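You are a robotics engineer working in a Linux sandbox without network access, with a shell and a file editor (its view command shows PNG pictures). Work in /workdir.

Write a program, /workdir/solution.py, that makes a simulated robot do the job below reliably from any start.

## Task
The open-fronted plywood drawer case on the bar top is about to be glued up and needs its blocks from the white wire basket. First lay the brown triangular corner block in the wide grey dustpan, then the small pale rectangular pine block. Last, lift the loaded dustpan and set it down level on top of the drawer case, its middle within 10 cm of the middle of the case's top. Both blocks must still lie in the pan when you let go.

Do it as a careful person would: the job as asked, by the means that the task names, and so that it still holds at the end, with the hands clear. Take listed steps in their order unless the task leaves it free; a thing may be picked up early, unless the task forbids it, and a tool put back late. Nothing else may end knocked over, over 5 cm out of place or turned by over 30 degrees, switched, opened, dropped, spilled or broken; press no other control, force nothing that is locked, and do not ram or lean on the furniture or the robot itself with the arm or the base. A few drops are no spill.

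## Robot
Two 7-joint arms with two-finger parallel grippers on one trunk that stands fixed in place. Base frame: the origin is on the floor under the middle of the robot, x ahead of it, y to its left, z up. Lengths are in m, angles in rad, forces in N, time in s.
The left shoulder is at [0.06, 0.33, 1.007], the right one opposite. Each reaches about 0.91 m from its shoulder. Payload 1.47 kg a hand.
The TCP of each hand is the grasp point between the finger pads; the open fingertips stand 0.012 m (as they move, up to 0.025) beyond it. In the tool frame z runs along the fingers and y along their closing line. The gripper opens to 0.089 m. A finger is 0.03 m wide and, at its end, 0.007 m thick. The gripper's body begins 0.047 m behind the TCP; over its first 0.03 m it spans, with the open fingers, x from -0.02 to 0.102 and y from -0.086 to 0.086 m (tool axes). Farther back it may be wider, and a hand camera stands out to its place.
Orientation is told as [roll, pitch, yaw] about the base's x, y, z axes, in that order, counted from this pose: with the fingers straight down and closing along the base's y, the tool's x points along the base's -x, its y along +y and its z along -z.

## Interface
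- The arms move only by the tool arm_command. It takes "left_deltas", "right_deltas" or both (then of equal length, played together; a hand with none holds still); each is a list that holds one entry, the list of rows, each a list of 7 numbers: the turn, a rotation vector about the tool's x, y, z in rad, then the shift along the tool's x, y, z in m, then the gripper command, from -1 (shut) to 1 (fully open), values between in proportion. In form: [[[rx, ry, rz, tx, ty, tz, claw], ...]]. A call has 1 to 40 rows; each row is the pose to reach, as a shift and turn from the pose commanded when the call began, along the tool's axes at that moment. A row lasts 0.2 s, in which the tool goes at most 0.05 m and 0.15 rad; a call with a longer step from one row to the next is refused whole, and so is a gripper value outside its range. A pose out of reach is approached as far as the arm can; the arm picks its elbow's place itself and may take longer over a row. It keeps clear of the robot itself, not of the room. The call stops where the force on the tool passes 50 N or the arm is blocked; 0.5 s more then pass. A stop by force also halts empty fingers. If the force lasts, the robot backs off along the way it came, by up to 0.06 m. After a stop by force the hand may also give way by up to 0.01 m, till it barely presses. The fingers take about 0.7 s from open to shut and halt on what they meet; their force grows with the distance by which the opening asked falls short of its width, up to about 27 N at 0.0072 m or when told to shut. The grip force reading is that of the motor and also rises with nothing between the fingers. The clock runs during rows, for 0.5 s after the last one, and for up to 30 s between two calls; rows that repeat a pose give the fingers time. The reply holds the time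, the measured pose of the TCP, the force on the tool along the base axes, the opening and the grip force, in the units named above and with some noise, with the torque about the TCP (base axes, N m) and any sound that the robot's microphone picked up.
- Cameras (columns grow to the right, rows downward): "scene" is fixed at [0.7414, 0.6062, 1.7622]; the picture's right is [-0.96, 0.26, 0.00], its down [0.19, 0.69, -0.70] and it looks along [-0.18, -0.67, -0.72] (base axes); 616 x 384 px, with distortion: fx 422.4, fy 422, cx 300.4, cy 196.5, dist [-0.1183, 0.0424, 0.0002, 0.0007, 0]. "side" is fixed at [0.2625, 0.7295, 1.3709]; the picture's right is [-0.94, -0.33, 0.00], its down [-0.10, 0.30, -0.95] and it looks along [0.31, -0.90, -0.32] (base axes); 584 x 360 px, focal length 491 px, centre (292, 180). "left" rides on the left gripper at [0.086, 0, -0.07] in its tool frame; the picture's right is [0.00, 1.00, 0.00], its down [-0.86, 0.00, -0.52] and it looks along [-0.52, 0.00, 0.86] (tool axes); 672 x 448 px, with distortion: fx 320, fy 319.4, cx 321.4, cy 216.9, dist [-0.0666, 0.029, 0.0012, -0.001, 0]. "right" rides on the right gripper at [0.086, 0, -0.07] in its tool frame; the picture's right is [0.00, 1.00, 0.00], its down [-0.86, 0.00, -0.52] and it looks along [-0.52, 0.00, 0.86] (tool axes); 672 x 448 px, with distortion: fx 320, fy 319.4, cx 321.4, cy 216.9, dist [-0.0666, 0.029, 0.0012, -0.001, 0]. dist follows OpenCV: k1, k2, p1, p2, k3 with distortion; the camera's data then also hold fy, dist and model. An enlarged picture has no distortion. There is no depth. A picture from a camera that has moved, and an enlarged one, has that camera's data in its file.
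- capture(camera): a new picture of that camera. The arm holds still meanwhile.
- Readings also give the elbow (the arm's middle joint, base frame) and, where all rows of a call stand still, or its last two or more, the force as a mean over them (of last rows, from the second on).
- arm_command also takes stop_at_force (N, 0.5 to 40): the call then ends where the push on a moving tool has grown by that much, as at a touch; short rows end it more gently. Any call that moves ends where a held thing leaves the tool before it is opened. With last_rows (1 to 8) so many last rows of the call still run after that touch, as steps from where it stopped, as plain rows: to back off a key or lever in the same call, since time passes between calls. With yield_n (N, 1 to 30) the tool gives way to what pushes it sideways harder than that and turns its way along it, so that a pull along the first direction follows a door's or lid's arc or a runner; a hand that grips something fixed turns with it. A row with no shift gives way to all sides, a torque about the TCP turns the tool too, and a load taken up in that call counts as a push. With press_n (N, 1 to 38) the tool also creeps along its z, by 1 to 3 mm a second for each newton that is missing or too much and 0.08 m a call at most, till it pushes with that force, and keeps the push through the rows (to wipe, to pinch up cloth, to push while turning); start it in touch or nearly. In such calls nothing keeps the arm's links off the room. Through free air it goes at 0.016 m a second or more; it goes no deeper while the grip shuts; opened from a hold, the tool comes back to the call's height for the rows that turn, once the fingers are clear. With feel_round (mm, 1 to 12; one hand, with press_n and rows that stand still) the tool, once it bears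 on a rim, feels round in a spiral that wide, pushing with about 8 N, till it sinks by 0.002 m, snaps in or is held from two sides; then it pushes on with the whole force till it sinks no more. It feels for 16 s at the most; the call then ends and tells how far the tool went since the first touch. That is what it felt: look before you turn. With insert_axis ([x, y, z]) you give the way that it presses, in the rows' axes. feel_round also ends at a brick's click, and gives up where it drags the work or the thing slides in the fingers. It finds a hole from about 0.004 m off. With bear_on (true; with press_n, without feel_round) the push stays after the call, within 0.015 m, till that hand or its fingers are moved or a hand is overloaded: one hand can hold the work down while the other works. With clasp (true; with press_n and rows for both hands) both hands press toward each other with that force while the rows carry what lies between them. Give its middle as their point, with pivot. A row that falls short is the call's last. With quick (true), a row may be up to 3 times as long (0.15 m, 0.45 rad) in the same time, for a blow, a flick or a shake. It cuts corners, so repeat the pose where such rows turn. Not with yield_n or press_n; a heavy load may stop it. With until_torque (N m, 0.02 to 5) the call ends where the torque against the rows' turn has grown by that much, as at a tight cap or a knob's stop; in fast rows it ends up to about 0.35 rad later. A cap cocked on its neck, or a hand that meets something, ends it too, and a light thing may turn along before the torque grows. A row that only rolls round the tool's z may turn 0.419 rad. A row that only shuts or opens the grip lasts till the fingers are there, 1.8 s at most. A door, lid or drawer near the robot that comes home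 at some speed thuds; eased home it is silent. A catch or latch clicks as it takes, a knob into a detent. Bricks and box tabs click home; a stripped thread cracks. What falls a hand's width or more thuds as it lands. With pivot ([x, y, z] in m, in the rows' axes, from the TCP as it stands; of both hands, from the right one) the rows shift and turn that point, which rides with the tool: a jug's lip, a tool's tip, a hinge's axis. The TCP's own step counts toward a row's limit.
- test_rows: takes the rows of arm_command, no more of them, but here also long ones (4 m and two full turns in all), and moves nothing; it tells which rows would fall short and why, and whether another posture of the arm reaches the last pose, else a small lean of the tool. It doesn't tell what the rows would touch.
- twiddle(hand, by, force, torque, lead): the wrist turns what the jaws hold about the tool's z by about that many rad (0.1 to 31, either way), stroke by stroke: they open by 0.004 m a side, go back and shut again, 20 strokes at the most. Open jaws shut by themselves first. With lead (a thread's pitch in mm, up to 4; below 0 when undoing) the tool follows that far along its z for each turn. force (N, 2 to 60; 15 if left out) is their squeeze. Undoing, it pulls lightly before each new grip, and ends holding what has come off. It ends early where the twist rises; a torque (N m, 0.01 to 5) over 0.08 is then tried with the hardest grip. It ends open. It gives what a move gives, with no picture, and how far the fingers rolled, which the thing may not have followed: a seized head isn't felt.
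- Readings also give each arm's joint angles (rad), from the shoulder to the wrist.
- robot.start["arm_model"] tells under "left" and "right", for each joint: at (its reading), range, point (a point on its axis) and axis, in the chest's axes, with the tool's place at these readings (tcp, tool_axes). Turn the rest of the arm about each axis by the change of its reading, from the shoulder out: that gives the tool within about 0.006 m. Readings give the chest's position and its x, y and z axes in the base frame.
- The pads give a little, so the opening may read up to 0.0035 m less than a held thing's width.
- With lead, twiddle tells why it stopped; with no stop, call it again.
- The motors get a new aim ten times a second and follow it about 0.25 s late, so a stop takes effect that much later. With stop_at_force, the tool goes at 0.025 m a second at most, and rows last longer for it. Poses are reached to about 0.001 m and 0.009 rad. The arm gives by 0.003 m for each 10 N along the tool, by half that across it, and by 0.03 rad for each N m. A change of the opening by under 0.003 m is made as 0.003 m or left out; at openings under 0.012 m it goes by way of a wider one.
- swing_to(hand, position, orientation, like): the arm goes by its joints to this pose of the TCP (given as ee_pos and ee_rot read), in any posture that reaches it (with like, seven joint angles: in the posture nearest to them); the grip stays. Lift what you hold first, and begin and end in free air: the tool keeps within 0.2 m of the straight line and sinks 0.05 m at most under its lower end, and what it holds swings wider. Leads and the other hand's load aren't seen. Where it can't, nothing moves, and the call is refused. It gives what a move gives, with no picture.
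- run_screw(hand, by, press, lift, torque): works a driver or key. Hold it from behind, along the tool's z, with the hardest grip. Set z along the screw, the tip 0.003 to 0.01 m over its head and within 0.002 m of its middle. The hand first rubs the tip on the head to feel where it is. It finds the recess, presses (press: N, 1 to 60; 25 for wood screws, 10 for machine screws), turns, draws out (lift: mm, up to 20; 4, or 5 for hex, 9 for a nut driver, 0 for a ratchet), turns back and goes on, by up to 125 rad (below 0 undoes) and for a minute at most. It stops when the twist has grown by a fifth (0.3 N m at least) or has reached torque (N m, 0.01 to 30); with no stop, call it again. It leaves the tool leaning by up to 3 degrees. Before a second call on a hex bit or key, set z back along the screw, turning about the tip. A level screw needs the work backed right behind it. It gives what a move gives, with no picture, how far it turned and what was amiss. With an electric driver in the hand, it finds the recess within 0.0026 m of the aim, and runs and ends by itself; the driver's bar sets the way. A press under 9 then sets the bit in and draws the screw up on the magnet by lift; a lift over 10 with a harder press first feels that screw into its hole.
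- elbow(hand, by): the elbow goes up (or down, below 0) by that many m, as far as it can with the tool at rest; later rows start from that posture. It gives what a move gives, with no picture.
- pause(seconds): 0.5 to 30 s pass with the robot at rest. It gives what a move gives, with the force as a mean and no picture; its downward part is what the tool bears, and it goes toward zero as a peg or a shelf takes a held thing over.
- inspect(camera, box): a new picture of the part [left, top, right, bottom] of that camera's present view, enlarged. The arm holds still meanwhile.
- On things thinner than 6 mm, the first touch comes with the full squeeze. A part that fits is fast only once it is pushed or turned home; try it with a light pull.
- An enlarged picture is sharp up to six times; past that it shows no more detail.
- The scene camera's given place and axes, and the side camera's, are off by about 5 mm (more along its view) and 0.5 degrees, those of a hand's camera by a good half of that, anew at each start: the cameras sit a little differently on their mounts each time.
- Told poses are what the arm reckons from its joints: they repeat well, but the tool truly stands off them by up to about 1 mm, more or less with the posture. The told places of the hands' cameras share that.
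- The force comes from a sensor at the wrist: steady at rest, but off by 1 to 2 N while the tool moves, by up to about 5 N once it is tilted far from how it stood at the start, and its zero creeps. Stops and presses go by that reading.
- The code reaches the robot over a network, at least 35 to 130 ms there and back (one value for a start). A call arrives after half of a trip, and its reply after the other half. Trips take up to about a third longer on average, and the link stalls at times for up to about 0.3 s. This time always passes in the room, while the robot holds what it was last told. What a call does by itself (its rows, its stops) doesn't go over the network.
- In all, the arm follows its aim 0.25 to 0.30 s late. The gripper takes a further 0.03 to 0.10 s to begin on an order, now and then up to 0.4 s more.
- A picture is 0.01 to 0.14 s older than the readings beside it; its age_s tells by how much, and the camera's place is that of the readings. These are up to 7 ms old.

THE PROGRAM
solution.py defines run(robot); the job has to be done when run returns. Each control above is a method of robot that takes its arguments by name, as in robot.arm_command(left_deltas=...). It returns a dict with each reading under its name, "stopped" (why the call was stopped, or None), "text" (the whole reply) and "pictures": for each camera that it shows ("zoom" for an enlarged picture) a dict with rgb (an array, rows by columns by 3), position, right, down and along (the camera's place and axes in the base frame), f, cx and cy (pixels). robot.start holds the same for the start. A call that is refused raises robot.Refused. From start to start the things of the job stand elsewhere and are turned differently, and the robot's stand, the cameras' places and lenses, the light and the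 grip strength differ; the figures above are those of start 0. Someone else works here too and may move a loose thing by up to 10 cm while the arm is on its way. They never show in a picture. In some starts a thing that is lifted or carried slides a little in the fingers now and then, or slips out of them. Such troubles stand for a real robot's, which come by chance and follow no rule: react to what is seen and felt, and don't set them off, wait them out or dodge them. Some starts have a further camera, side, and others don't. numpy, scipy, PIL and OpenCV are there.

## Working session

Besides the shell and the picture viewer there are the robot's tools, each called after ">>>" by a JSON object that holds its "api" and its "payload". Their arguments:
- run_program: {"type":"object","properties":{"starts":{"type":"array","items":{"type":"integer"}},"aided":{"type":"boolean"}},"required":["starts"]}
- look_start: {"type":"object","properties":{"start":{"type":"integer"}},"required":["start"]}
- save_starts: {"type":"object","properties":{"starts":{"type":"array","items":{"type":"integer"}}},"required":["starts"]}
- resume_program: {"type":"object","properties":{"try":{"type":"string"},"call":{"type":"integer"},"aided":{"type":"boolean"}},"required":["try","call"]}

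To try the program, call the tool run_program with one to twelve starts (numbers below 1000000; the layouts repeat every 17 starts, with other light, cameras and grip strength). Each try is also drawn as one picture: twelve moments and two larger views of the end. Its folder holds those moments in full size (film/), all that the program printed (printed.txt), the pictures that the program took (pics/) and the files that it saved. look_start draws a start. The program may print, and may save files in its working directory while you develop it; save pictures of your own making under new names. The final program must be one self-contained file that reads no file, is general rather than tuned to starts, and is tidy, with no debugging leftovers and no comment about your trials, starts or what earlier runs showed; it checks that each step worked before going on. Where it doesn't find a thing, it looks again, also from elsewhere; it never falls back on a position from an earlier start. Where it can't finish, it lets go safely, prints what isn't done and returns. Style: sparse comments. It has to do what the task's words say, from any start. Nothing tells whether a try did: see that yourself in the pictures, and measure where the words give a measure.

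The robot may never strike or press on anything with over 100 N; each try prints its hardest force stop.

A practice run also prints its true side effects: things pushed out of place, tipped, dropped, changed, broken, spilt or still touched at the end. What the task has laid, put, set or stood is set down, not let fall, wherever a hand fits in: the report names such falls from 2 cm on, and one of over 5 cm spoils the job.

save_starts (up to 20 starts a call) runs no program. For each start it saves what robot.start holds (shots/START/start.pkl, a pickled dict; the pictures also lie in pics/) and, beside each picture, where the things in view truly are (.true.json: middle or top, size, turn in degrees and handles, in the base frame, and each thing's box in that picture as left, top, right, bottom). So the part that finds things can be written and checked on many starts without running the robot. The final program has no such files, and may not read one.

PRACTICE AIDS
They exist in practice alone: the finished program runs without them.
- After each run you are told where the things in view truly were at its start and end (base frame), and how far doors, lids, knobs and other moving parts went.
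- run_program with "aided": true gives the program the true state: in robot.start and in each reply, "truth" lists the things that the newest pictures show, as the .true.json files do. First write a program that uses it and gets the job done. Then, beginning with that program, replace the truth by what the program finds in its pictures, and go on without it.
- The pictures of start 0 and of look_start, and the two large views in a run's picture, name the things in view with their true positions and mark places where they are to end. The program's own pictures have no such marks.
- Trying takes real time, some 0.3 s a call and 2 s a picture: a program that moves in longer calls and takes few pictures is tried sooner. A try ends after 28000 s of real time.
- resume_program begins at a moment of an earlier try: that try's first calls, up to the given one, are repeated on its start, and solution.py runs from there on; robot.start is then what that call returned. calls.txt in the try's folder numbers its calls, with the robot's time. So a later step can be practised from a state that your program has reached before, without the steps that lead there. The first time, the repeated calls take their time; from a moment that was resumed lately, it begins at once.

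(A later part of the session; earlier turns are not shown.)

>>> {"api": "run_program", "payload": {"starts": [120,99,118,96,90,94,95,100,105,89,91,102]}}

```text
start 120: the program ran to its end; ended at 258 s after 144 calls; force stops 0; side effects: none; picture: runs/038_start120/film.png
truly, at the start (base frame, m): corner block middle [0.4, -0.06, 0.92], turned -90.0 degrees; dustpan middle [0.417, -0.456, 0.927], turned -80.0 degrees; pine block middle [0.4, 0.08, 0.91], turned 0.0 degrees; plywood drawer case middle [0.815, -0.454, 0.965], turned -93.0 degrees; freezer basket middle [0.4, 0.01, 0.98], turned 0.0 degrees; heavy program button middle [0.25, -0.208, 0.815], slid to -0.0 (shut 0.0, open 0.002); tape hook middle [0.433, 0.238, 0.917], slid to -0.0 (shut 0.0, open 0.6); normal program button middle [0.25, -0.231, 0.815], slid to -0.0 (shut 0.0, open 0.002); tape measure lock middle [0.48, 0.234, 0.917], slid to 0.0 (shut 0.0, open 0.013)
truly, at the end (base frame, m): corner block middle [0.833, -0.413, 1.059], turned -78.0 degrees; dustpan middle [0.761, -0.444, 1.068], turned -2.0 degrees; pine block middle [0.817, -0.487, 1.049], turned 58.0 degrees; plywood drawer case middle [0.815, -0.454, 0.965], turned -93.0 degrees; started screw middle [0.744, -0.259, 1.051], slid to 0.0001 (shut 0.0, open 0.016); tape hook middle [0.433, 0.238, 0.917], slid to -0.0 (shut 0.0, open 0.6); tape measure middle [0.468, 0.281, 0.917], turned -90.0 degrees; tape measure lock middle [0.48, 0.234, 0.917], slid to 0.0 (shut 0.0, open 0.013)
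truly, parts that move: heavy program button slides from 0 (shut) to 2 (open) mm: -0 at the start, -0 to -0 on the way, -0 at the end; tape hook slides from 0 (shut) to 600 (open) mm: -0 at the start, -0 to -0 on the way, -0 at the end; normal program button slides from 0 (shut) to 2 (open) mm: -0 at the start, -0 to -0 on the way, -0 at the end; tape measure lock slides from 0 (shut) to 13 (open) mm: 0 at the start, 0 to 0 on the way, 0 at the end; started screw slides from 0 (shut) to 16 (open) mm: 0.1 at the start, 0.1 to 0.1 on the way, 0.1 at the end; half driven screw slides from 0 (shut) to 16 (open) mm: 9.7 at the start, 9.7 to 9.7 on the way, 9.7 at the end; misplaced screw slides from 0 (shut) to 16 (open) mm: 16 at the start, 16 to 16 on the way, 16 at the end; short bar clamp release button slides from 0 (shut) to 3 (open) mm: -0 at the start, -0 to -0 on the way, -0 at the end
Setback: the corner block has moved.
Done: both blocks lie in the pan, which stands on the middle of the case.

start 99: the program ran to its end; ended at 346 s after 174 calls; force stops 0; side effects: none; picture: runs/038_start99/film.png
truly, at the start (base frame, m): corner block middle [0.55, 0.19, 0.92], turned -90.0 degrees; dustpan middle [0.533, -0.248, 0.927], turned -65.0 degrees; pine block middle [0.55, 0.33, 0.91], turned 0.0 degrees; plywood drawer case middle [0.888, -0.223, 0.965], turned 95.0 degrees; freezer basket middle [0.55, 0.26, 0.98], turned 0.0 degrees; dishwasher start button middle [0.4, -0.22, 0.819], slid to -0.0 (shut 0.0, open 0.002); heavy program button middle [0.4, 0.042, 0.815], slid to -0.0 (shut 0.0, open 0.002); cancel button middle [0.4, -0.125, 0.815], slid to -0.0 (shut 0.0, open 0.002); normal program button middle [0.4, 0.018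, 0.815], slid to -0.0 (shut 0.0, open 0.002); eco program button middle [0.4, -0.005, 0.815], slid to -0.0 (shut 0.0, open 0.002); rinse program button middle [0.4, -0.076, 0.815], slid to -0.0 (shut 0.0, open 0.002)
truly, at the end (base frame, m): corner block middle [0.881, -0.172, 1.059], turned 94.0 degrees; dustpan middle [0.834, -0.224, 1.068], turned 5.0 degrees; pine block middle [0.893, -0.276, 1.049], turned -25.0 degrees; plywood drawer case middle [0.888, -0.223, 0.965], turned 95.0 degrees; freezer basket middle [0.55, 0.26, 0.98], turned 0.0 degrees
truly, parts that move: dishwasher start button slides from 0 (shut) to 2 (open) mm: -0 at the start, -0 to -0 on the way, -0 at the end; heavy program button slides from 0 (shut) to 2 (open) mm: -0 at the start, -0 to -0 on the way, -0 at the end; cancel button slides from 0 (shut) to 2 (open) mm: -0 at the start, -0 to -0 on the way, -0 at the end; normal program button slides from 0 (shut) to 2 (open) mm: -0 at the start, -0 to -0 on the way, -0 at the end; eco program button slides from 0 (shut) to 2 (open) mm: -0 at the start, -0 to -0 on the way, -0 at the end; rinse program button slides from 0 (shut) to 2 (open) mm: -0 at the start, -0 to -0 on the way, -0 at the end; started nail slides from 0 (shut) to 20 (open) mm: 20 at the start, 20 to 20 on the way, 20 at the end; tape hook slides from 0 (shut) to 600 (open) mm: -0 at the start, -0 to -0 on the way, -0 at the end
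Setback: the corner block slipped out of the fingers.
Setback: the dustpan slipped out of the fingers.
Done: both blocks lie in the pan, which stands on the middle of the case.

start 118: the program ran to its end; ended at 261 s after 152 calls; force stops 0; side effects: none; picture: runs/038_start118/film.png
truly, at the start (base frame, m): corner block middle [0.496, 0.187, 0.92], turned -91.0 degrees; dustpan middle [0.453, -0.199, 0.927], turned -100.0 degrees; pine block middle [0.49, 0.327, 0.91], turned 0.0 degrees; plywood drawer case middle [0.821, -0.163, 0.965], turned -87.0 degrees; freezer basket middle [0.491, 0.257, 0.98], turned 0.0 degrees; dishwasher start button middle [0.35, -0.22, 0.819], slid to -0.0 (shut 0.0, open 0.002); heavy program button middle [0.35, 0.042, 0.815], slid to -0.0 (shut 0.0, open 0.002); normal program button middle [0.35, 0.019, 0.815], slid to -0.0 (shut 0.0, open 0.002); eco program button middle [0.35, -0.005, 0.815], slid to -0.0 (shut 0.0, open 0.002); glass program button middle [0.35, -0.028, 0.815], slid to -0.0 (shut 0.0, open 0.002); rapid program button middle [0.35, -0.052, 0.815], slid to -0.0 (shut 0.0, open 0.002)
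truly, at the end (base frame, m): corner block middle [0.796, -0.122, 1.058], turned 109.0 degrees; dustpan middle [0.767, -0.165, 1.068], turned 3.0 degrees; pine block middle [0.82, -0.222, 1.049], turned 3.0 degrees; plywood drawer case middle [0.821, -0.163, 0.965], turned -87.0 degrees; freezer basket middle [0.491, 0.257, 0.98], turned 0.0 degrees
truly, parts that move: dishwasher start button slides from 0 (shut) to 2 (open) mm: -0 at the start, -0 to -0 on the way, -0 at the end; heavy program button slides from 0 (shut) to 2 (open) mm: -0 at the start, -0 to -0 on the way, -0 at the end; normal program button slides from 0 (shut) to 2 (open) mm: -0 at the start, -0 to -0 on the way, -0 at the end; eco program button slides from 0 (shut) to 2 (open) mm: -0 at the start, -0 to -0 on the way, -0 at the end; glass program button slides from 0 (shut) to 2 (open) mm: -0 at the start, -0 to -0 on the way, -0 at the end; rapid program button slides from 0 (shut) to 2 (open) mm: -0 at the start, -0 to -0 on the way, -0 at the end; started screw slides from 0 (shut) to 16 (open) mm: 0.1 at the start, 0.1 to 0.1 on the way, 0.1 at the end; half driven screw slides from 0 (shut) to 16 (open) mm: 9.7 at the start, 9.7 to 9.7 on the way, 9.7 at the end
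Setback: the corner block slipped out of the fingers.
Done: both blocks lie in the pan, which stands on the middle of the case.

start 96: the program ran to its end; ended at 171 s after 101 calls; force stops 0; side effects: none; picture: runs/038_start96/film.png
truly, at the start (base frame, m): corner block middle [0.488, 0.235, 0.92], turned -93.0 degrees; dustpan middle [0.493, -0.231, 0.927], turned -97.0 degrees; pine block middle [0.494, 0.374, 0.91], turned -4.0 degrees; plywood drawer case middle [0.835, -0.169, 0.965], turned 93.0 degrees; freezer basket middle [0.488, 0.304, 0.98], turned -4.0 degrees; heavy program button middle [0.35, 0.092, 0.815], slid to -0.0 (shut 0.0, open 0.002); normal program button middle [0.35, 0.069, 0.815], slid to -0.0 (shut 0.0, open 0.002); eco program button middle [0.35, 0.045, 0.815], slid to -0.0 (shut 0.0, open 0.002); dishwasher start button middle [0.35, -0.17, 0.819], slid to -0.0 (shut 0.0, open 0.002); glass program button middle [0.35, 0.022, 0.815], slid to -0.0 (shut 0.0, open 0.002)
truly, at the end (base frame, m): corner block middle [0.823, -0.136, 1.059], turned 92.0 degrees; dustpan middle [0.782, -0.173, 1.068], turned 3.0 degrees; pine block middle [0.833, -0.232, 1.049], turned 17.0 degrees; plywood drawer case middle [0.835, -0.169, 0.965], turned 93.0 degrees; freezer basket middle [0.488, 0.304, 0.98], turned -4.0 degrees; started nail middle [0.717, -0.235, 1.035], slid to 0.02 (shut 0.0, open 0.02)
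truly, parts that move: heavy program button slides from 0 (shut) to 2 (open) mm: -0 at the start, -0 to -0 on the way, -0 at the end; normal program button slides from 0 (shut) to 2 (open) mm: -0 at the start, -0 to -0 on the way, -0 at the end; eco program button slides from 0 (shut) to 2 (open) mm: -0 at the start, -0 to -0 on the way, -0 at the end; dishwasher start button slides from 0 (shut) to 2 (open) mm: -0 at the start, -0 to -0 on the way, -0 at the end; glass program button slides from 0 (shut) to 2 (open) mm: -0 at the start, -0 to -0 on the way, -0 at the end; started nail slides from 0 (shut) to 20 (open) mm: 20 at the start, 20 to 20 on the way, 20 at the end; tape hook slides from 0 (shut) to 600 (open) mm: -0 at the start, -0 to -0 on the way, -0 at the end; tape measure lock slides from 0 (shut) to 13 (open) mm: 0 at the start, 0 to 0 on the way, 0 at the end
Done: both blocks lie in the pan, which stands on the middle of the case.

start 90: the program ran to its end; ended at 225 s after 131 calls; force stops 0; side effects: none; picture: runs/038_start90/film.png
truly, at the start (base frame, m): corner block middle [0.488, 0.235, 0.92], turned -93.0 degrees; dustpan middle [0.507, -0.092, 0.927], turned -83.0 degrees; pine block middle [0.494, 0.374, 0.91], turned -4.0 degrees; plywood drawer case middle [0.861, -0.077, 0.965], turned -92.0 degrees; freezer basket middle [0.488, 0.304, 0.98], turned -4.0 degrees; dishwasher start button middle [0.35, -0.17, 0.819], slid to -0.0 (shut 0.0, open 0.002)
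truly, at the end (base frame, m): corner block middle [0.864, -0.056, 1.059], turned 162.0 degrees; dustpan middle [0.807, -0.073, 1.068], turned -2.0 degrees; pine block middle [0.856, -0.137, 1.049], turned -18.0 degrees; plywood drawer case middle [0.861, -0.077, 0.965], turned -92.0 degrees; freezer basket middle [0.488, 0.304, 0.98], turned -4.0 degrees
truly, parts that move: dishwasher start button slides from 0 (shut) to 2 (open) mm: -0 at the start, -0 to -0 on the way, -0 at the end; started screw slides from 0 (shut) to 16 (open) mm: 0.1 at the start, 0.1 to 0.1 on the way, 0.1 at the end; half driven screw slides from 0 (shut) to 16 (open) mm: 9.7 at the start, 9.7 to 9.7 on the way, 9.7 at the end; dishwasher door turns from 0 (shut) to 88 (open) degrees: 0 at the start, 0 to 0 on the way, 0 at the end; tape hook slides from 0 (shut) to 600 (open) mm: -0 at the start, -0 to -0 on the way, -0 at the end; tape measure lock slides from 0 (shut) to 13 (open) mm: 0 at the start, 0 to 0 on the way, 0 at the end; short bar clamp trigger turns from 0 (shut) to 24 (open) degrees: -0 at the start, -0 to -0 on the way, -0 at the end; short bar clamp release button slides from 0 (shut) to 3 (open) mm: -0 at the start, -0 to -0 on the way, -0 at the end
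Done: both blocks lie in the pan, which stands on the middle of the case.

start 94: the program ran to its end; ended at 244 s after 130 calls; force stops 0; side effects: none; picture: runs/038_start94/film.png
truly, at the start (base frame, m): corner block middle [0.55, 0.14, 0.92], turned -90.0 degrees; dustpan middle [0.55, -0.211, 0.927], turned -174.0 degrees; pine block middle [0.55, 0.28, 0.91], turned 0.0 degrees; plywood drawer case middle [0.885, -0.18, 0.965], turned -88.0 degrees; freezer basket middle [0.55, 0.21, 0.98], turned 0.0 degrees; heavy program button middle [0.4, -0.008, 0.815], slid to -0.0 (shut 0.0, open 0.002); normal program button middle [0.4, -0.032, 0.815], slid to -0.0 (shut 0.0, open 0.002); eco program button middle [0.4, -0.055, 0.815], slid to -0.0 (shut 0.0, open 0.002); glass program button middle [0.4, -0.079, 0.815], slid to -0.0 (shut 0.0, open 0.002); rapid program button middle [0.4, -0.102, 0.815], slid to -0.0 (shut 0.0, open 0.002); dishwasher start button middle [0.4, -0.27, 0.819], slid to -0.0 (shut 0.0, open 0.002); rinse program button middle [0.4, -0.126, 0.815], slid to -0.0 (shut 0.0, open 0.002)
truly, at the end (base frame, m): corner block middle [0.874, -0.142, 1.058], turned -177.0 degrees; dustpan middle [0.831, -0.18, 1.068], turned 2.0 degrees; pine block middle [0.866, -0.216, 1.049], turned -72.0 degrees; plywood drawer case middle [0.885, -0.18, 0.965], turned -88.0 degrees; freezer basket middle [0.55, 0.21, 0.98], turned 0.0 degrees
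truly, parts that move: heavy program button slides from 0 (shut) to 2 (open) mm: -0 at the start, -0 to -0 on the way, -0 at the end; normal program button slides from 0 (shut) to 2 (open) mm: -0 at the start, -0 to -0 on the way, -0 at the end; eco program button slides from 0 (shut) to 2 (open) mm: -0 at the start, -0 to -0 on the way, -0 at the end; glass program button slides from 0 (shut) to 2 (open) mm: -0 at the start, -0 to -0 on the way, -0 at the end; rapid program button slides from 0 (shut) to 2 (open) mm: -0 at the start, -0 to -0 on the way, -0 at the end; dishwasher start button slides from 0 (shut) to 2 (open) mm: -0 at the start, -0 to -0 on the way, -0 at the end; rinse program button slides from 0 (shut) to 2 (open) mm: -0 at the start, -0 to -0 on the way, -0 at the end; half driven screw slides from 0 (shut) to 16 (open) mm: 9.7 at the start, 9.7 to 9.7 on the way, 9.7 at the end
Done: both blocks lie in the pan, which stands on the middle of the case.

start 95: the program ran to its end; ended at 250 s after 129 calls; force stops 0; side effects: none; picture: runs/038_start95/film.png
truly, at the start (base frame, m): corner block middle [0.55, 0.09, 0.92], turned -90.0 degrees; dustpan middle [0.57, -0.378, 0.927], turned 90.0 degrees; pine block middle [0.55, 0.23, 0.91], turned 0.0 degrees; plywood drawer case middle [0.903, -0.253, 0.965], turned -102.0 degrees; freezer basket middle [0.55, 0.16, 0.98], turned 0.0 degrees; heavy program button middle [0.4, -0.058, 0.815], slid to -0.0 (shut 0.0, open 0.002); normal program button middle [0.4, -0.081, 0.815], slid to -0.0 (shut 0.0, open 0.002); cancel button middle [0.4, -0.225, 0.815], slid to -0.0 (shut 0.0, open 0.002); dishwasher start button middle [0.4, -0.32, 0.819], slid to -0.0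 (shut 0.0, open 0.002); rinse program button middle [0.4, -0.175, 0.815], slid to -0.0 (shut 0.0, open 0.002); eco program button middle [0.4, -0.105, 0.815], slid to -0.0 (shut 0.0, open 0.002)
truly, at the end (base frame, m): corner block middle [0.915, -0.288, 1.059], turned -86.0 degrees; dustpan middle [0.851, -0.238, 1.068], turned -12.0 degrees; pine block middle [0.913, -0.183, 1.049], turned -159.0 degrees; plywood drawer case middle [0.903, -0.253, 0.965], turned -102.0 degrees; freezer basket middle [0.55, 0.16, 0.98], turned 0.0 degrees
truly, parts that move: heavy program button slides from 0 (shut) to 2 (open) mm: -0 at the start, -0 to -0 on the way, -0 at the end; normal program button slides from 0 (shut) to 2 (open) mm: -0 at the start, -0 to -0 on the way, -0 at the end; cancel button slides from 0 (shut) to 2 (open) mm: -0 at the start, -0 to -0 on the way, -0 at the end; dishwasher start button slides from 0 (shut) to 2 (open) mm: -0 at the start, -0 to -0 on the way, -0 at the end; rinse program button slides from 0 (shut) to 2 (open) mm: -0 at the start, -0 to -0 on the way, -0 at the end; eco program button slides from 0 (shut) to 2 (open) mm: -0 at the start, -0 to -0 on the way, -0 at the end; half driven screw slides from 0 (shut) to 16 (open) mm: 9.7 at the start, 9.7 to 9.7 on the way, 9.7 at the end; started screw slides from 0 (shut) to 16 (open) mm: 0.1 at the start, 0.1 to 0.1 on the way, 0.1 at the end
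Done: both blocks lie in the pan, which stands on the middle of the case.

start 100: the program ran to its end; ended at 217 s after 127 calls; force stops 0; side effects: none; picture: runs/038_start100/film.png
truly, at the start (base frame, m): corner block middle [0.4, -0.06, 0.92], turned -90.0 degrees; dustpan middle [0.412, -0.47, 0.927], turned 7.0 degrees; pine block middle [0.4, 0.08, 0.91], turned 0.0 degrees; plywood drawer case middle [0.798, -0.34, 0.965], turned -98.0 degrees; freezer basket middle [0.4, 0.01, 0.98], turned 0.0 degrees; tape hook middle [0.433, 0.238, 0.917], slid to -0.0 (shut 0.0, open 0.6); tape measure lock middle [0.48, 0.234, 0.917], slid to 0.0 (shut 0.0, open 0.013)
truly, at the end (base frame, m): corner block middle [0.774, -0.377, 1.059], turned 157.0 degrees; dustpan middle [0.748, -0.331, 1.068], turned -8.0 degrees; pine block middle [0.806, -0.277, 1.049], turned -37.0 degrees; plywood drawer case middle [0.798, -0.34, 0.965], turned -98.0 degrees; tape hook middle [0.433, 0.238, 0.917], slid to -0.0 (shut 0.0, open 0.6); tape measure middle [0.468, 0.281, 0.917], turned -90.0 degrees; tape measure lock middle [0.48, 0.234, 0.917], slid to 0.0 (shut 0.0, open 0.013)
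truly, parts that move: tape hook slides from 0 (shut) to 600 (open) mm: -0 at the start, -0 to -0 on the way, -0 at the end; tape measure lock slides from 0 (shut) to 13 (open) mm: 0 at the start, 0 to 0 on the way, 0 at the end; half driven screw slides from 0 (shut) to 16 (open) mm: 9.7 at the start, 9.7 to 9.7 on the way, 9.7 at the end; cancel button slides from 0 (shut) to 2 (open) mm: -0 at the start, -0 to -0 on the way, -0 at the end; misplaced screw slides from 0 (shut) to 16 (open) mm: 16 at the start, 16 to 16 on the way, 16 at the end; dishwasher door turns from 0 (shut) to 88 (open) degrees: 0 at the start, 0 to 0 on the way, 0 at the end; started screw slides from 0 (shut) to 16 (open) mm: 0.1 at the start, 0.1 to 0.1 on the way, 0.1 at the end; short bar clamp trigger turns from 0 (shut) to 24 (open) degrees: -0 at the start, -0 to -0 on the way, -0 at the end
Done: both blocks lie in the pan, which stands on the middle of the case.

start 105: the program ran to its end; ended at 256 s after 154 calls; force stops 0; side effects: none; picture: runs/038_start105/film.png
truly, at the start (base frame, m): corner block middle [0.45, 0.49, 0.92], turned -90.0 degrees; dustpan middle [0.453, 0.087, 0.927], turned -70.0 degrees; pine block middle [0.45, 0.63, 0.91], turned 0.0 degrees; plywood drawer case middle [0.828, 0.095, 0.965], turned 92.0 degrees; dishwasher start button middle [0.3, 0.08, 0.819], slid to -0.0 (shut 0.0, open 0.002); freezer basket middle [0.45, 0.56, 0.98], turned 0.0 degrees; cross head screwdriver middle [0.72, -0.193, 0.908], turned -4.0 degrees; cancel button middle [0.3, 0.175, 0.815], slid to -0.0 (shut 0.0, open 0.002)
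truly, at the end (base frame, m): corner block middle [0.844, 0.133, 1.059], turned -13.0 degrees; dustpan middle [0.775, 0.093, 1.068], turned 3.0 degrees; pine block middle [0.824, 0.032, 1.049], turned 2.0 degrees; plywood drawer case middle [0.828, 0.095, 0.965], turned 92.0 degrees
truly, parts that move: dishwasher start button slides from 0 (shut) to 2 (open) mm: -0 at the start, -0 to -0 on the way, -0 at the end; cancel button slides from 0 (shut) to 2 (open) mm: -0 at the start, -0 to -0 on the way, -0 at the end; started nail slides from 0 (shut) to 20 (open) mm: 20 at the start, 20 to 20 on the way, 20 at the end; dishwasher door turns from 0 (shut) to 88 (open) degrees: 0 at the start, 0 to 0 on the way, 0 at the end; tape hook slides from 0 (shut) to 600 (open) mm: -0 at the start, -0 to -0 on the way, -0 at the end; tape measure lock slides from 0 (shut) to 13 (open) mm: 0 at the start, 0 to 0 on the way, 0 at the end; started screw slides from 0 (shut) to 16 (open) mm: 0.1 at the start, 0.1 to 0.1 on the way, 0.1 at the end; cordless driver trigger slides from 0 (shut) to 8 (open) mm: -0 at the start, -0 to -0 on the way, -0 at the end
Setback: the corner block slipped out of the fingers.
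Done: both blocks lie in the pan, which stands on the middle of the case.

start 89: the program ran to its end; ended at 325 s after 193 calls; force stops 0; side effects: none; picture: runs/038_start89/film.png
truly, at the start (base frame, m): corner block middle [0.45, 0.49, 0.92], turned -90.0 degrees; dustpan middle [0.426, 0.069, 0.927], turned -2.0 degrees; pine block middle [0.45, 0.63, 0.91], turned 0.0 degrees; plywood drawer case middle [0.825, 0.171, 0.965], turned 94.0 degrees; freezer basket middle [0.45, 0.56, 0.98], turned 0.0 degrees; dishwasher start button middle [0.3, 0.08, 0.819], slid to -0.0 (shut 0.0, open 0.002); heavy program button middle [0.3, 0.342, 0.815], slid to -0.0 (shut 0.0, open 0.002); normal program button middle [0.3, 0.318, 0.815], slid to -0.0 (shut 0.0, open 0.002); eco program button middle [0.3, 0.295, 0.815], slid to -0.0 (shut 0.0, open 0.002); cancel button middle [0.3, 0.175, 0.815], slid to -0.0 (shut 0.0, open 0.002); glass program button middle [0.3, 0.271, 0.815], slid to -0.0 (shut 0.0, open 0.002); rapid program button middle [0.3, 0.248, 0.815], slid to -0.0 (shut 0.0, open 0.002); rinse program button middle [0.3, 0.224, 0.815], slid to -0.0 (shut 0.0, open 0.002)
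truly, at the end (base frame, m): corner block middle [0.854, 0.137, 1.09], turned 136.0 degrees; dustpan middle [0.774, 0.172, 1.068], turned 4.0 degrees; pine block middle [0.876, 0.24, 1.05], turned -86.0 degrees; plywood drawer case middle [0.825, 0.171, 0.965], turned 94.0 degrees; freezer basket middle [0.451, 0.56, 0.98], turned 0.0 degrees
truly, parts that move: dishwasher start button slides from 0 (shut) to 2 (open) mm: -0 at the start, -0 to -0 on the way, -0 at the end; heavy program button slides from 0 (shut) to 2 (open) mm: -0 at the start, -0 to -0 on the way, -0 at the end; normal program button slides from 0 (shut) to 2 (open) mm: -0 at the start, -0 to -0 on the way, -0 at the end; eco program button slides from 0 (shut) to 2 (open) mm: -0 at the start, -0 to -0 on the way, -0 at the end; cancel button slides from 0 (shut) to 2 (open) mm: -0 at the start, -0 to -0 on the way, -0 at the end; glass program button slides from 0 (shut) to 2 (open) mm: -0 at the start, -0 to -0 on the way, -0 at the end; rapid program button slides from 0 (shut) to 2 (open) mm: -0 at the start, -0 to -0 on the way, -0 at the end; rinse program button slides from 0 (shut) to 2 (open) mm: -0 at the start, -0 to -0 on the way, -0 at the end
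Setback: the corner block slipped out of the fingers.
Setback: the corner block has moved.
Setback: the corner block slipped out of the fingers.
Setback: the corner block slipped out of the fingers.
Done: both blocks lie in the pan, which stands on the middle of the case.

start 91: the program ran to its end; ended at 187 s after 101 calls; force stops 0; side effects: none; picture: runs/038_start91/film.png
truly, at the start (base frame, m): corner block middle [0.493, 0.142, 0.92], turned -88.0 degrees; dustpan middle [0.48, -0.192, 0.927], turned 100.0 degrees; pine block middle [0.486, 0.283, 0.91], turned 2.0 degrees; plywood drawer case middle [0.875, -0.197, 0.965], turned -96.0 degrees; freezer basket middle [0.488, 0.212, 0.98], turned 2.0 degrees; heavy program button middle [0.35, -0.008, 0.815], slid to -0.0 (shut 0.0, open 0.002); normal program button middle [0.35, -0.031, 0.815], slid to -0.0 (shut 0.0, open 0.002); eco program button middle [0.35, -0.055, 0.815], slid to -0.0 (shut 0.0, open 0.002); dishwasher start button middle [0.35, -0.27, 0.819], slid to -0.0 (shut 0.0, open 0.002); glass program button middle [0.35, -0.078, 0.815], slid to -0.0 (shut 0.0, open 0.002); rapid program button middle [0.35, -0.102, 0.815], slid to -0.0 (shut 0.0, open 0.002); cancel button middle [0.35, -0.175, 0.815], slid to -0.0 (shut 0.0, open 0.002); rinse program button middle [0.35, -0.125, 0.815], slid to -0.0 (shut 0.0, open 0.002)
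truly, at the end (base frame, m): corner block middle [0.858, -0.229, 1.059], turned 160.0 degrees; dustpan middle [0.821, -0.189, 1.068], turned -6.0 degrees; pine block middle [0.876, -0.131, 1.049], turned 176.0 degrees; plywood drawer case middle [0.875, -0.197, 0.965], turned -96.0 degrees; freezer basket middle [0.488, 0.212, 0.98], turned 2.0 degrees
truly, parts that move: heavy program button slides from 0 (shut) to 2 (open) mm: -0 at the start, -0 to -0 on the way, -0 at the end; normal program button slides from 0 (shut) to 2 (open) mm: -0 at the start, -0 to -0 on the way, -0 at the end; eco program button slides from 0 (shut) to 2 (open) mm: -0 at the start, -0 to -0 on the way, -0 at the end; dishwasher start button slides from 0 (shut) to 2 (open) mm: -0 at the start, -0 to -0 on the way, -0 at the end; glass program button slides from 0 (shut) to 2 (open) mm: -0 at the start, -0 to -0 on the way, -0 at the end; rapid program button slides from 0 (shut) to 2 (open) mm: -0 at the start, -0 to -0 on the way, -0 at the end; cancel button slides from 0 (shut) to 2 (open) mm: -0 at the start, -0 to -0 on the way, -0 at the end; rinse program button slides from 0 (shut) to 2 (open) mm: -0 at the start, -0 to -0 on the way, -0 at the end
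Done: both blocks lie in the pan, which stands on the middle of the case.

start 102: the program ran to its end; ended at 315 s after 230 calls; force stops 0; side effects: none; picture: runs/038_start102/film.png
truly, at the start (base frame, m): corner block middle [0.55, 0.09, 0.92], turned -90.0 degrees; dustpan middle [0.523, -0.42, 0.927], turned 74.0 degrees; pine block middle [0.55, 0.23, 0.91], turned 0.0 degrees; plywood drawer case middle [0.867, -0.101, 0.965], turned 93.0 degrees; freezer basket middle [0.55, 0.16, 0.98], turned 0.0 degrees; heavy program button middle [0.4, -0.058, 0.815], slid to -0.0 (shut 0.0, open 0.002); normal program button middle [0.4, -0.081, 0.815], slid to -0.0 (shut 0.0, open 0.002); eco program button middle [0.4, -0.105, 0.815], slid to -0.0 (shut 0.0, open 0.002); glass program button middle [0.4, -0.128, 0.815], slid to -0.0 (shut 0.0, open 0.002); rapid program button middle [0.4, -0.152, 0.815], slid to -0.0 (shut 0.0, open 0.002); tape hook middle [0.583, 0.388, 0.917], slid to -0.0 (shut 0.0, open 0.6)
truly, at the end (base frame, m): corner block middle [0.55, 0.09, 0.92], turned -90.0 degrees; dustpan middle [0.523, -0.42, 0.927], turned 74.0 degrees; pine block middle [0.55, 0.23, 0.91], turned 0.0 degrees; plywood drawer case middle [0.867, -0.101, 0.965], turned 93.0 degrees
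truly, parts that move: heavy program button slides from 0 (shut) to 2 (open) mm: -0 at the start, -0 to -0 on the way, -0 at the end; normal program button slides from 0 (shut) to 2 (open) mm: -0 at the start, -0 to -0 on the way, -0 at the end; eco program button slides from 0 (shut) to 2 (open) mm: -0 at the start, -0 to -0 on the way, -0 at the end; glass program button slides from 0 (shut) to 2 (open) mm: -0 at the start, -0 to -0 on the way, -0 at the end; rapid program button slides from 0 (shut) to 2 (open) mm: -0 at the start, -0 to -0 on the way, -0 at the end; tape hook slides from 0 (shut) to 600 (open) mm: -0 at the start, -0 to -0 on the way, -0 at the end
Setback: the right arm did not arrive (out of reach).
Setback: the right arm did not arrive (out of reach).
Setback: the right arm did not arrive (out of reach).
Setback: the right arm did not arrive (out of reach).
Setback: the right arm did not arrive (out of reach).
Setback: the right arm did not arrive (out of reach).
Setback: the right arm did not arrive (out of reach).
Setback: the right arm did not arrive (out of reach).
Setback: the right arm did not arrive (out of reach).
Setback: the right arm did not arrive (out of reach).
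Setback: the right arm did not arrive (out of reach).
Setback: the right arm did not arrive (out of reach).
Setback: the right arm did not arrive (out of reach).
Setback: the right arm did not arrive (out of reach).
Setback: the right arm did not arrive (out of reach).
Setback: the right arm did not arrive (out of reach).
Setback: the right arm did not arrive (out of reach).
Setback: the right arm did not arrive (out of reach).
Setback: the right arm did not arrive (out of reach).
Setback: the right arm did not arrive (out of reach).
Setback: the right arm did not arrive (out of reach).
Setback: the right arm did not arrive (out of reach).
Setback: the right arm did not arrive (out of reach).
Setback: the right arm did not arrive (out of reach).
Setback: the right arm did not arrive (out of reach).
Setback: the right arm did not arrive (out of reach).
Setback: the right arm did not arrive (out of reach).
Setback: the right arm did not arrive (out of reach).
Setback: the right arm did not arrive (out of reach).
Setback: the right arm did not arrive (out of reach).
Setback: the right arm did not arrive (out of reach).
Setback: the right arm did not arrive (out of reach).
Setback: the right arm did not arrive (out of reach).
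Setback: the right arm did not arrive (out of reach).
Setback: the right arm did not arrive (out of reach).
Setback: the right arm did not arrive (out of reach).
Setback: the right arm did not arrive (out of reach).
Setback: the right arm did not arrive (out of reach).
Setback: the right arm did not arrive (out of reach).
Setback: the right arm did not arrive (out of reach).
Not done: nothing has been moved; the right arm did not arrive (out of reach).
```

View /workdir/runs/038_start89/film.png

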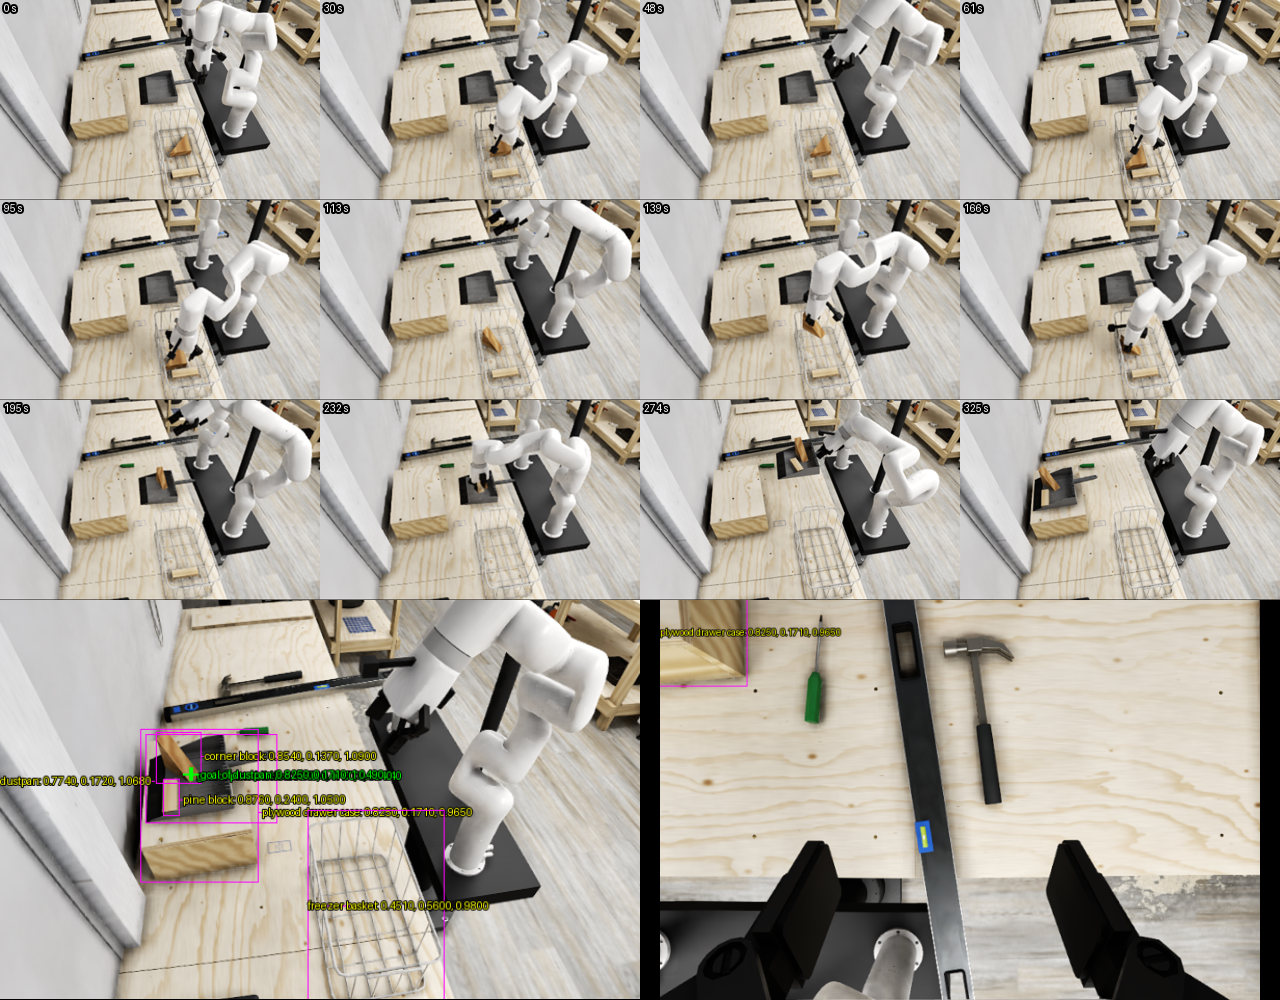

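```bash
cd /workdir; ls runs/038_start102; head -70 runs/038_start102/calls.txt | cut -c1-220; cat src/c_arm.py 2>/dev/null | head -5; ls src
```

```text
calls.txt
film
film.png
pics
printed.txt
solution.py
1 4.0 s swing_to
2 9.8 s swing_to
3 10.0 s capture
4 10.1 s capture
5 11.6 s arm_command
6 12.9 s arm_command
7 14.6 s swing_to
8 15.6 s swing_to
9 18.1 s arm_command
10 18.2 s capture
11 18.3 s capture
12 19.2 s arm_command
13 20.1 s swing_to
14 22.6 s arm_command
15 24.0 s swing_to
16 25.5 s swing_to
17 26.5 s arm_command
18 28.3 s swing_to
19 28.4 s capture
20 28.6 s capture
21 30.2 s arm_command
22 31.4 s arm_command
23 33.4 s swing_to
24 43.6 s swing_to
25 52.4 s swing_to
26 54.5 s arm_command
27 54.6 s capture
28 54.7 s capture
29 55.6 s arm_command
30 56.5 s swing_to
31 59.0 s arm_command
32 60.4 s swing_to
33 61.8 s swing_to
34 63.3 s arm_command
35 65.1 s swing_to
36 65.2 s capture
37 65.3 s capture
38 66.7 s arm_command
39 67.6 s swing_to
40 69.7 s arm_command
41 71.5 s swing_to
42 71.6 s capture
43 71.7 s capture
44 72.6 s arm_command
45 73.5 s swing_to
46 76.0 s arm_command
47 77.5 s swing_to
48 78.9 s swing_to
49 80.1 s arm_command
50 81.9 s swing_to
51 82.0 s capture
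52 82.1 s capture
53 83.1 s arm_command
54 91.1 s swing_to
55 93.0 s swing_to
56 93.1 s capture
57 93.3 s capture
58 94.1 s arm_command
59 95.1 s swing_to
60 96.7 s arm_command
61 97.8 s swing_to
62 101.0 s arm_command
63 103.0 s swing_to
64 103.1 s capture
65 103.2 s capture
66 104.7 s arm_command
67 106.5 s arm_command
68 108.2 s swing_to
69 110.3 s swing_to
70 112.4 s swing_to
# ---------------------------------------------------------------- arms

class Arm:
    STRETCH = 0.632     # greatest shoulder-to-wrist distance that is planned with
    TWIST = 2.6         # greatest turn of the hand from the middle of its range
a_geometry.py
b_sight.py
b_track.py
c_arm.py
d_plan.py
e_job.py
```

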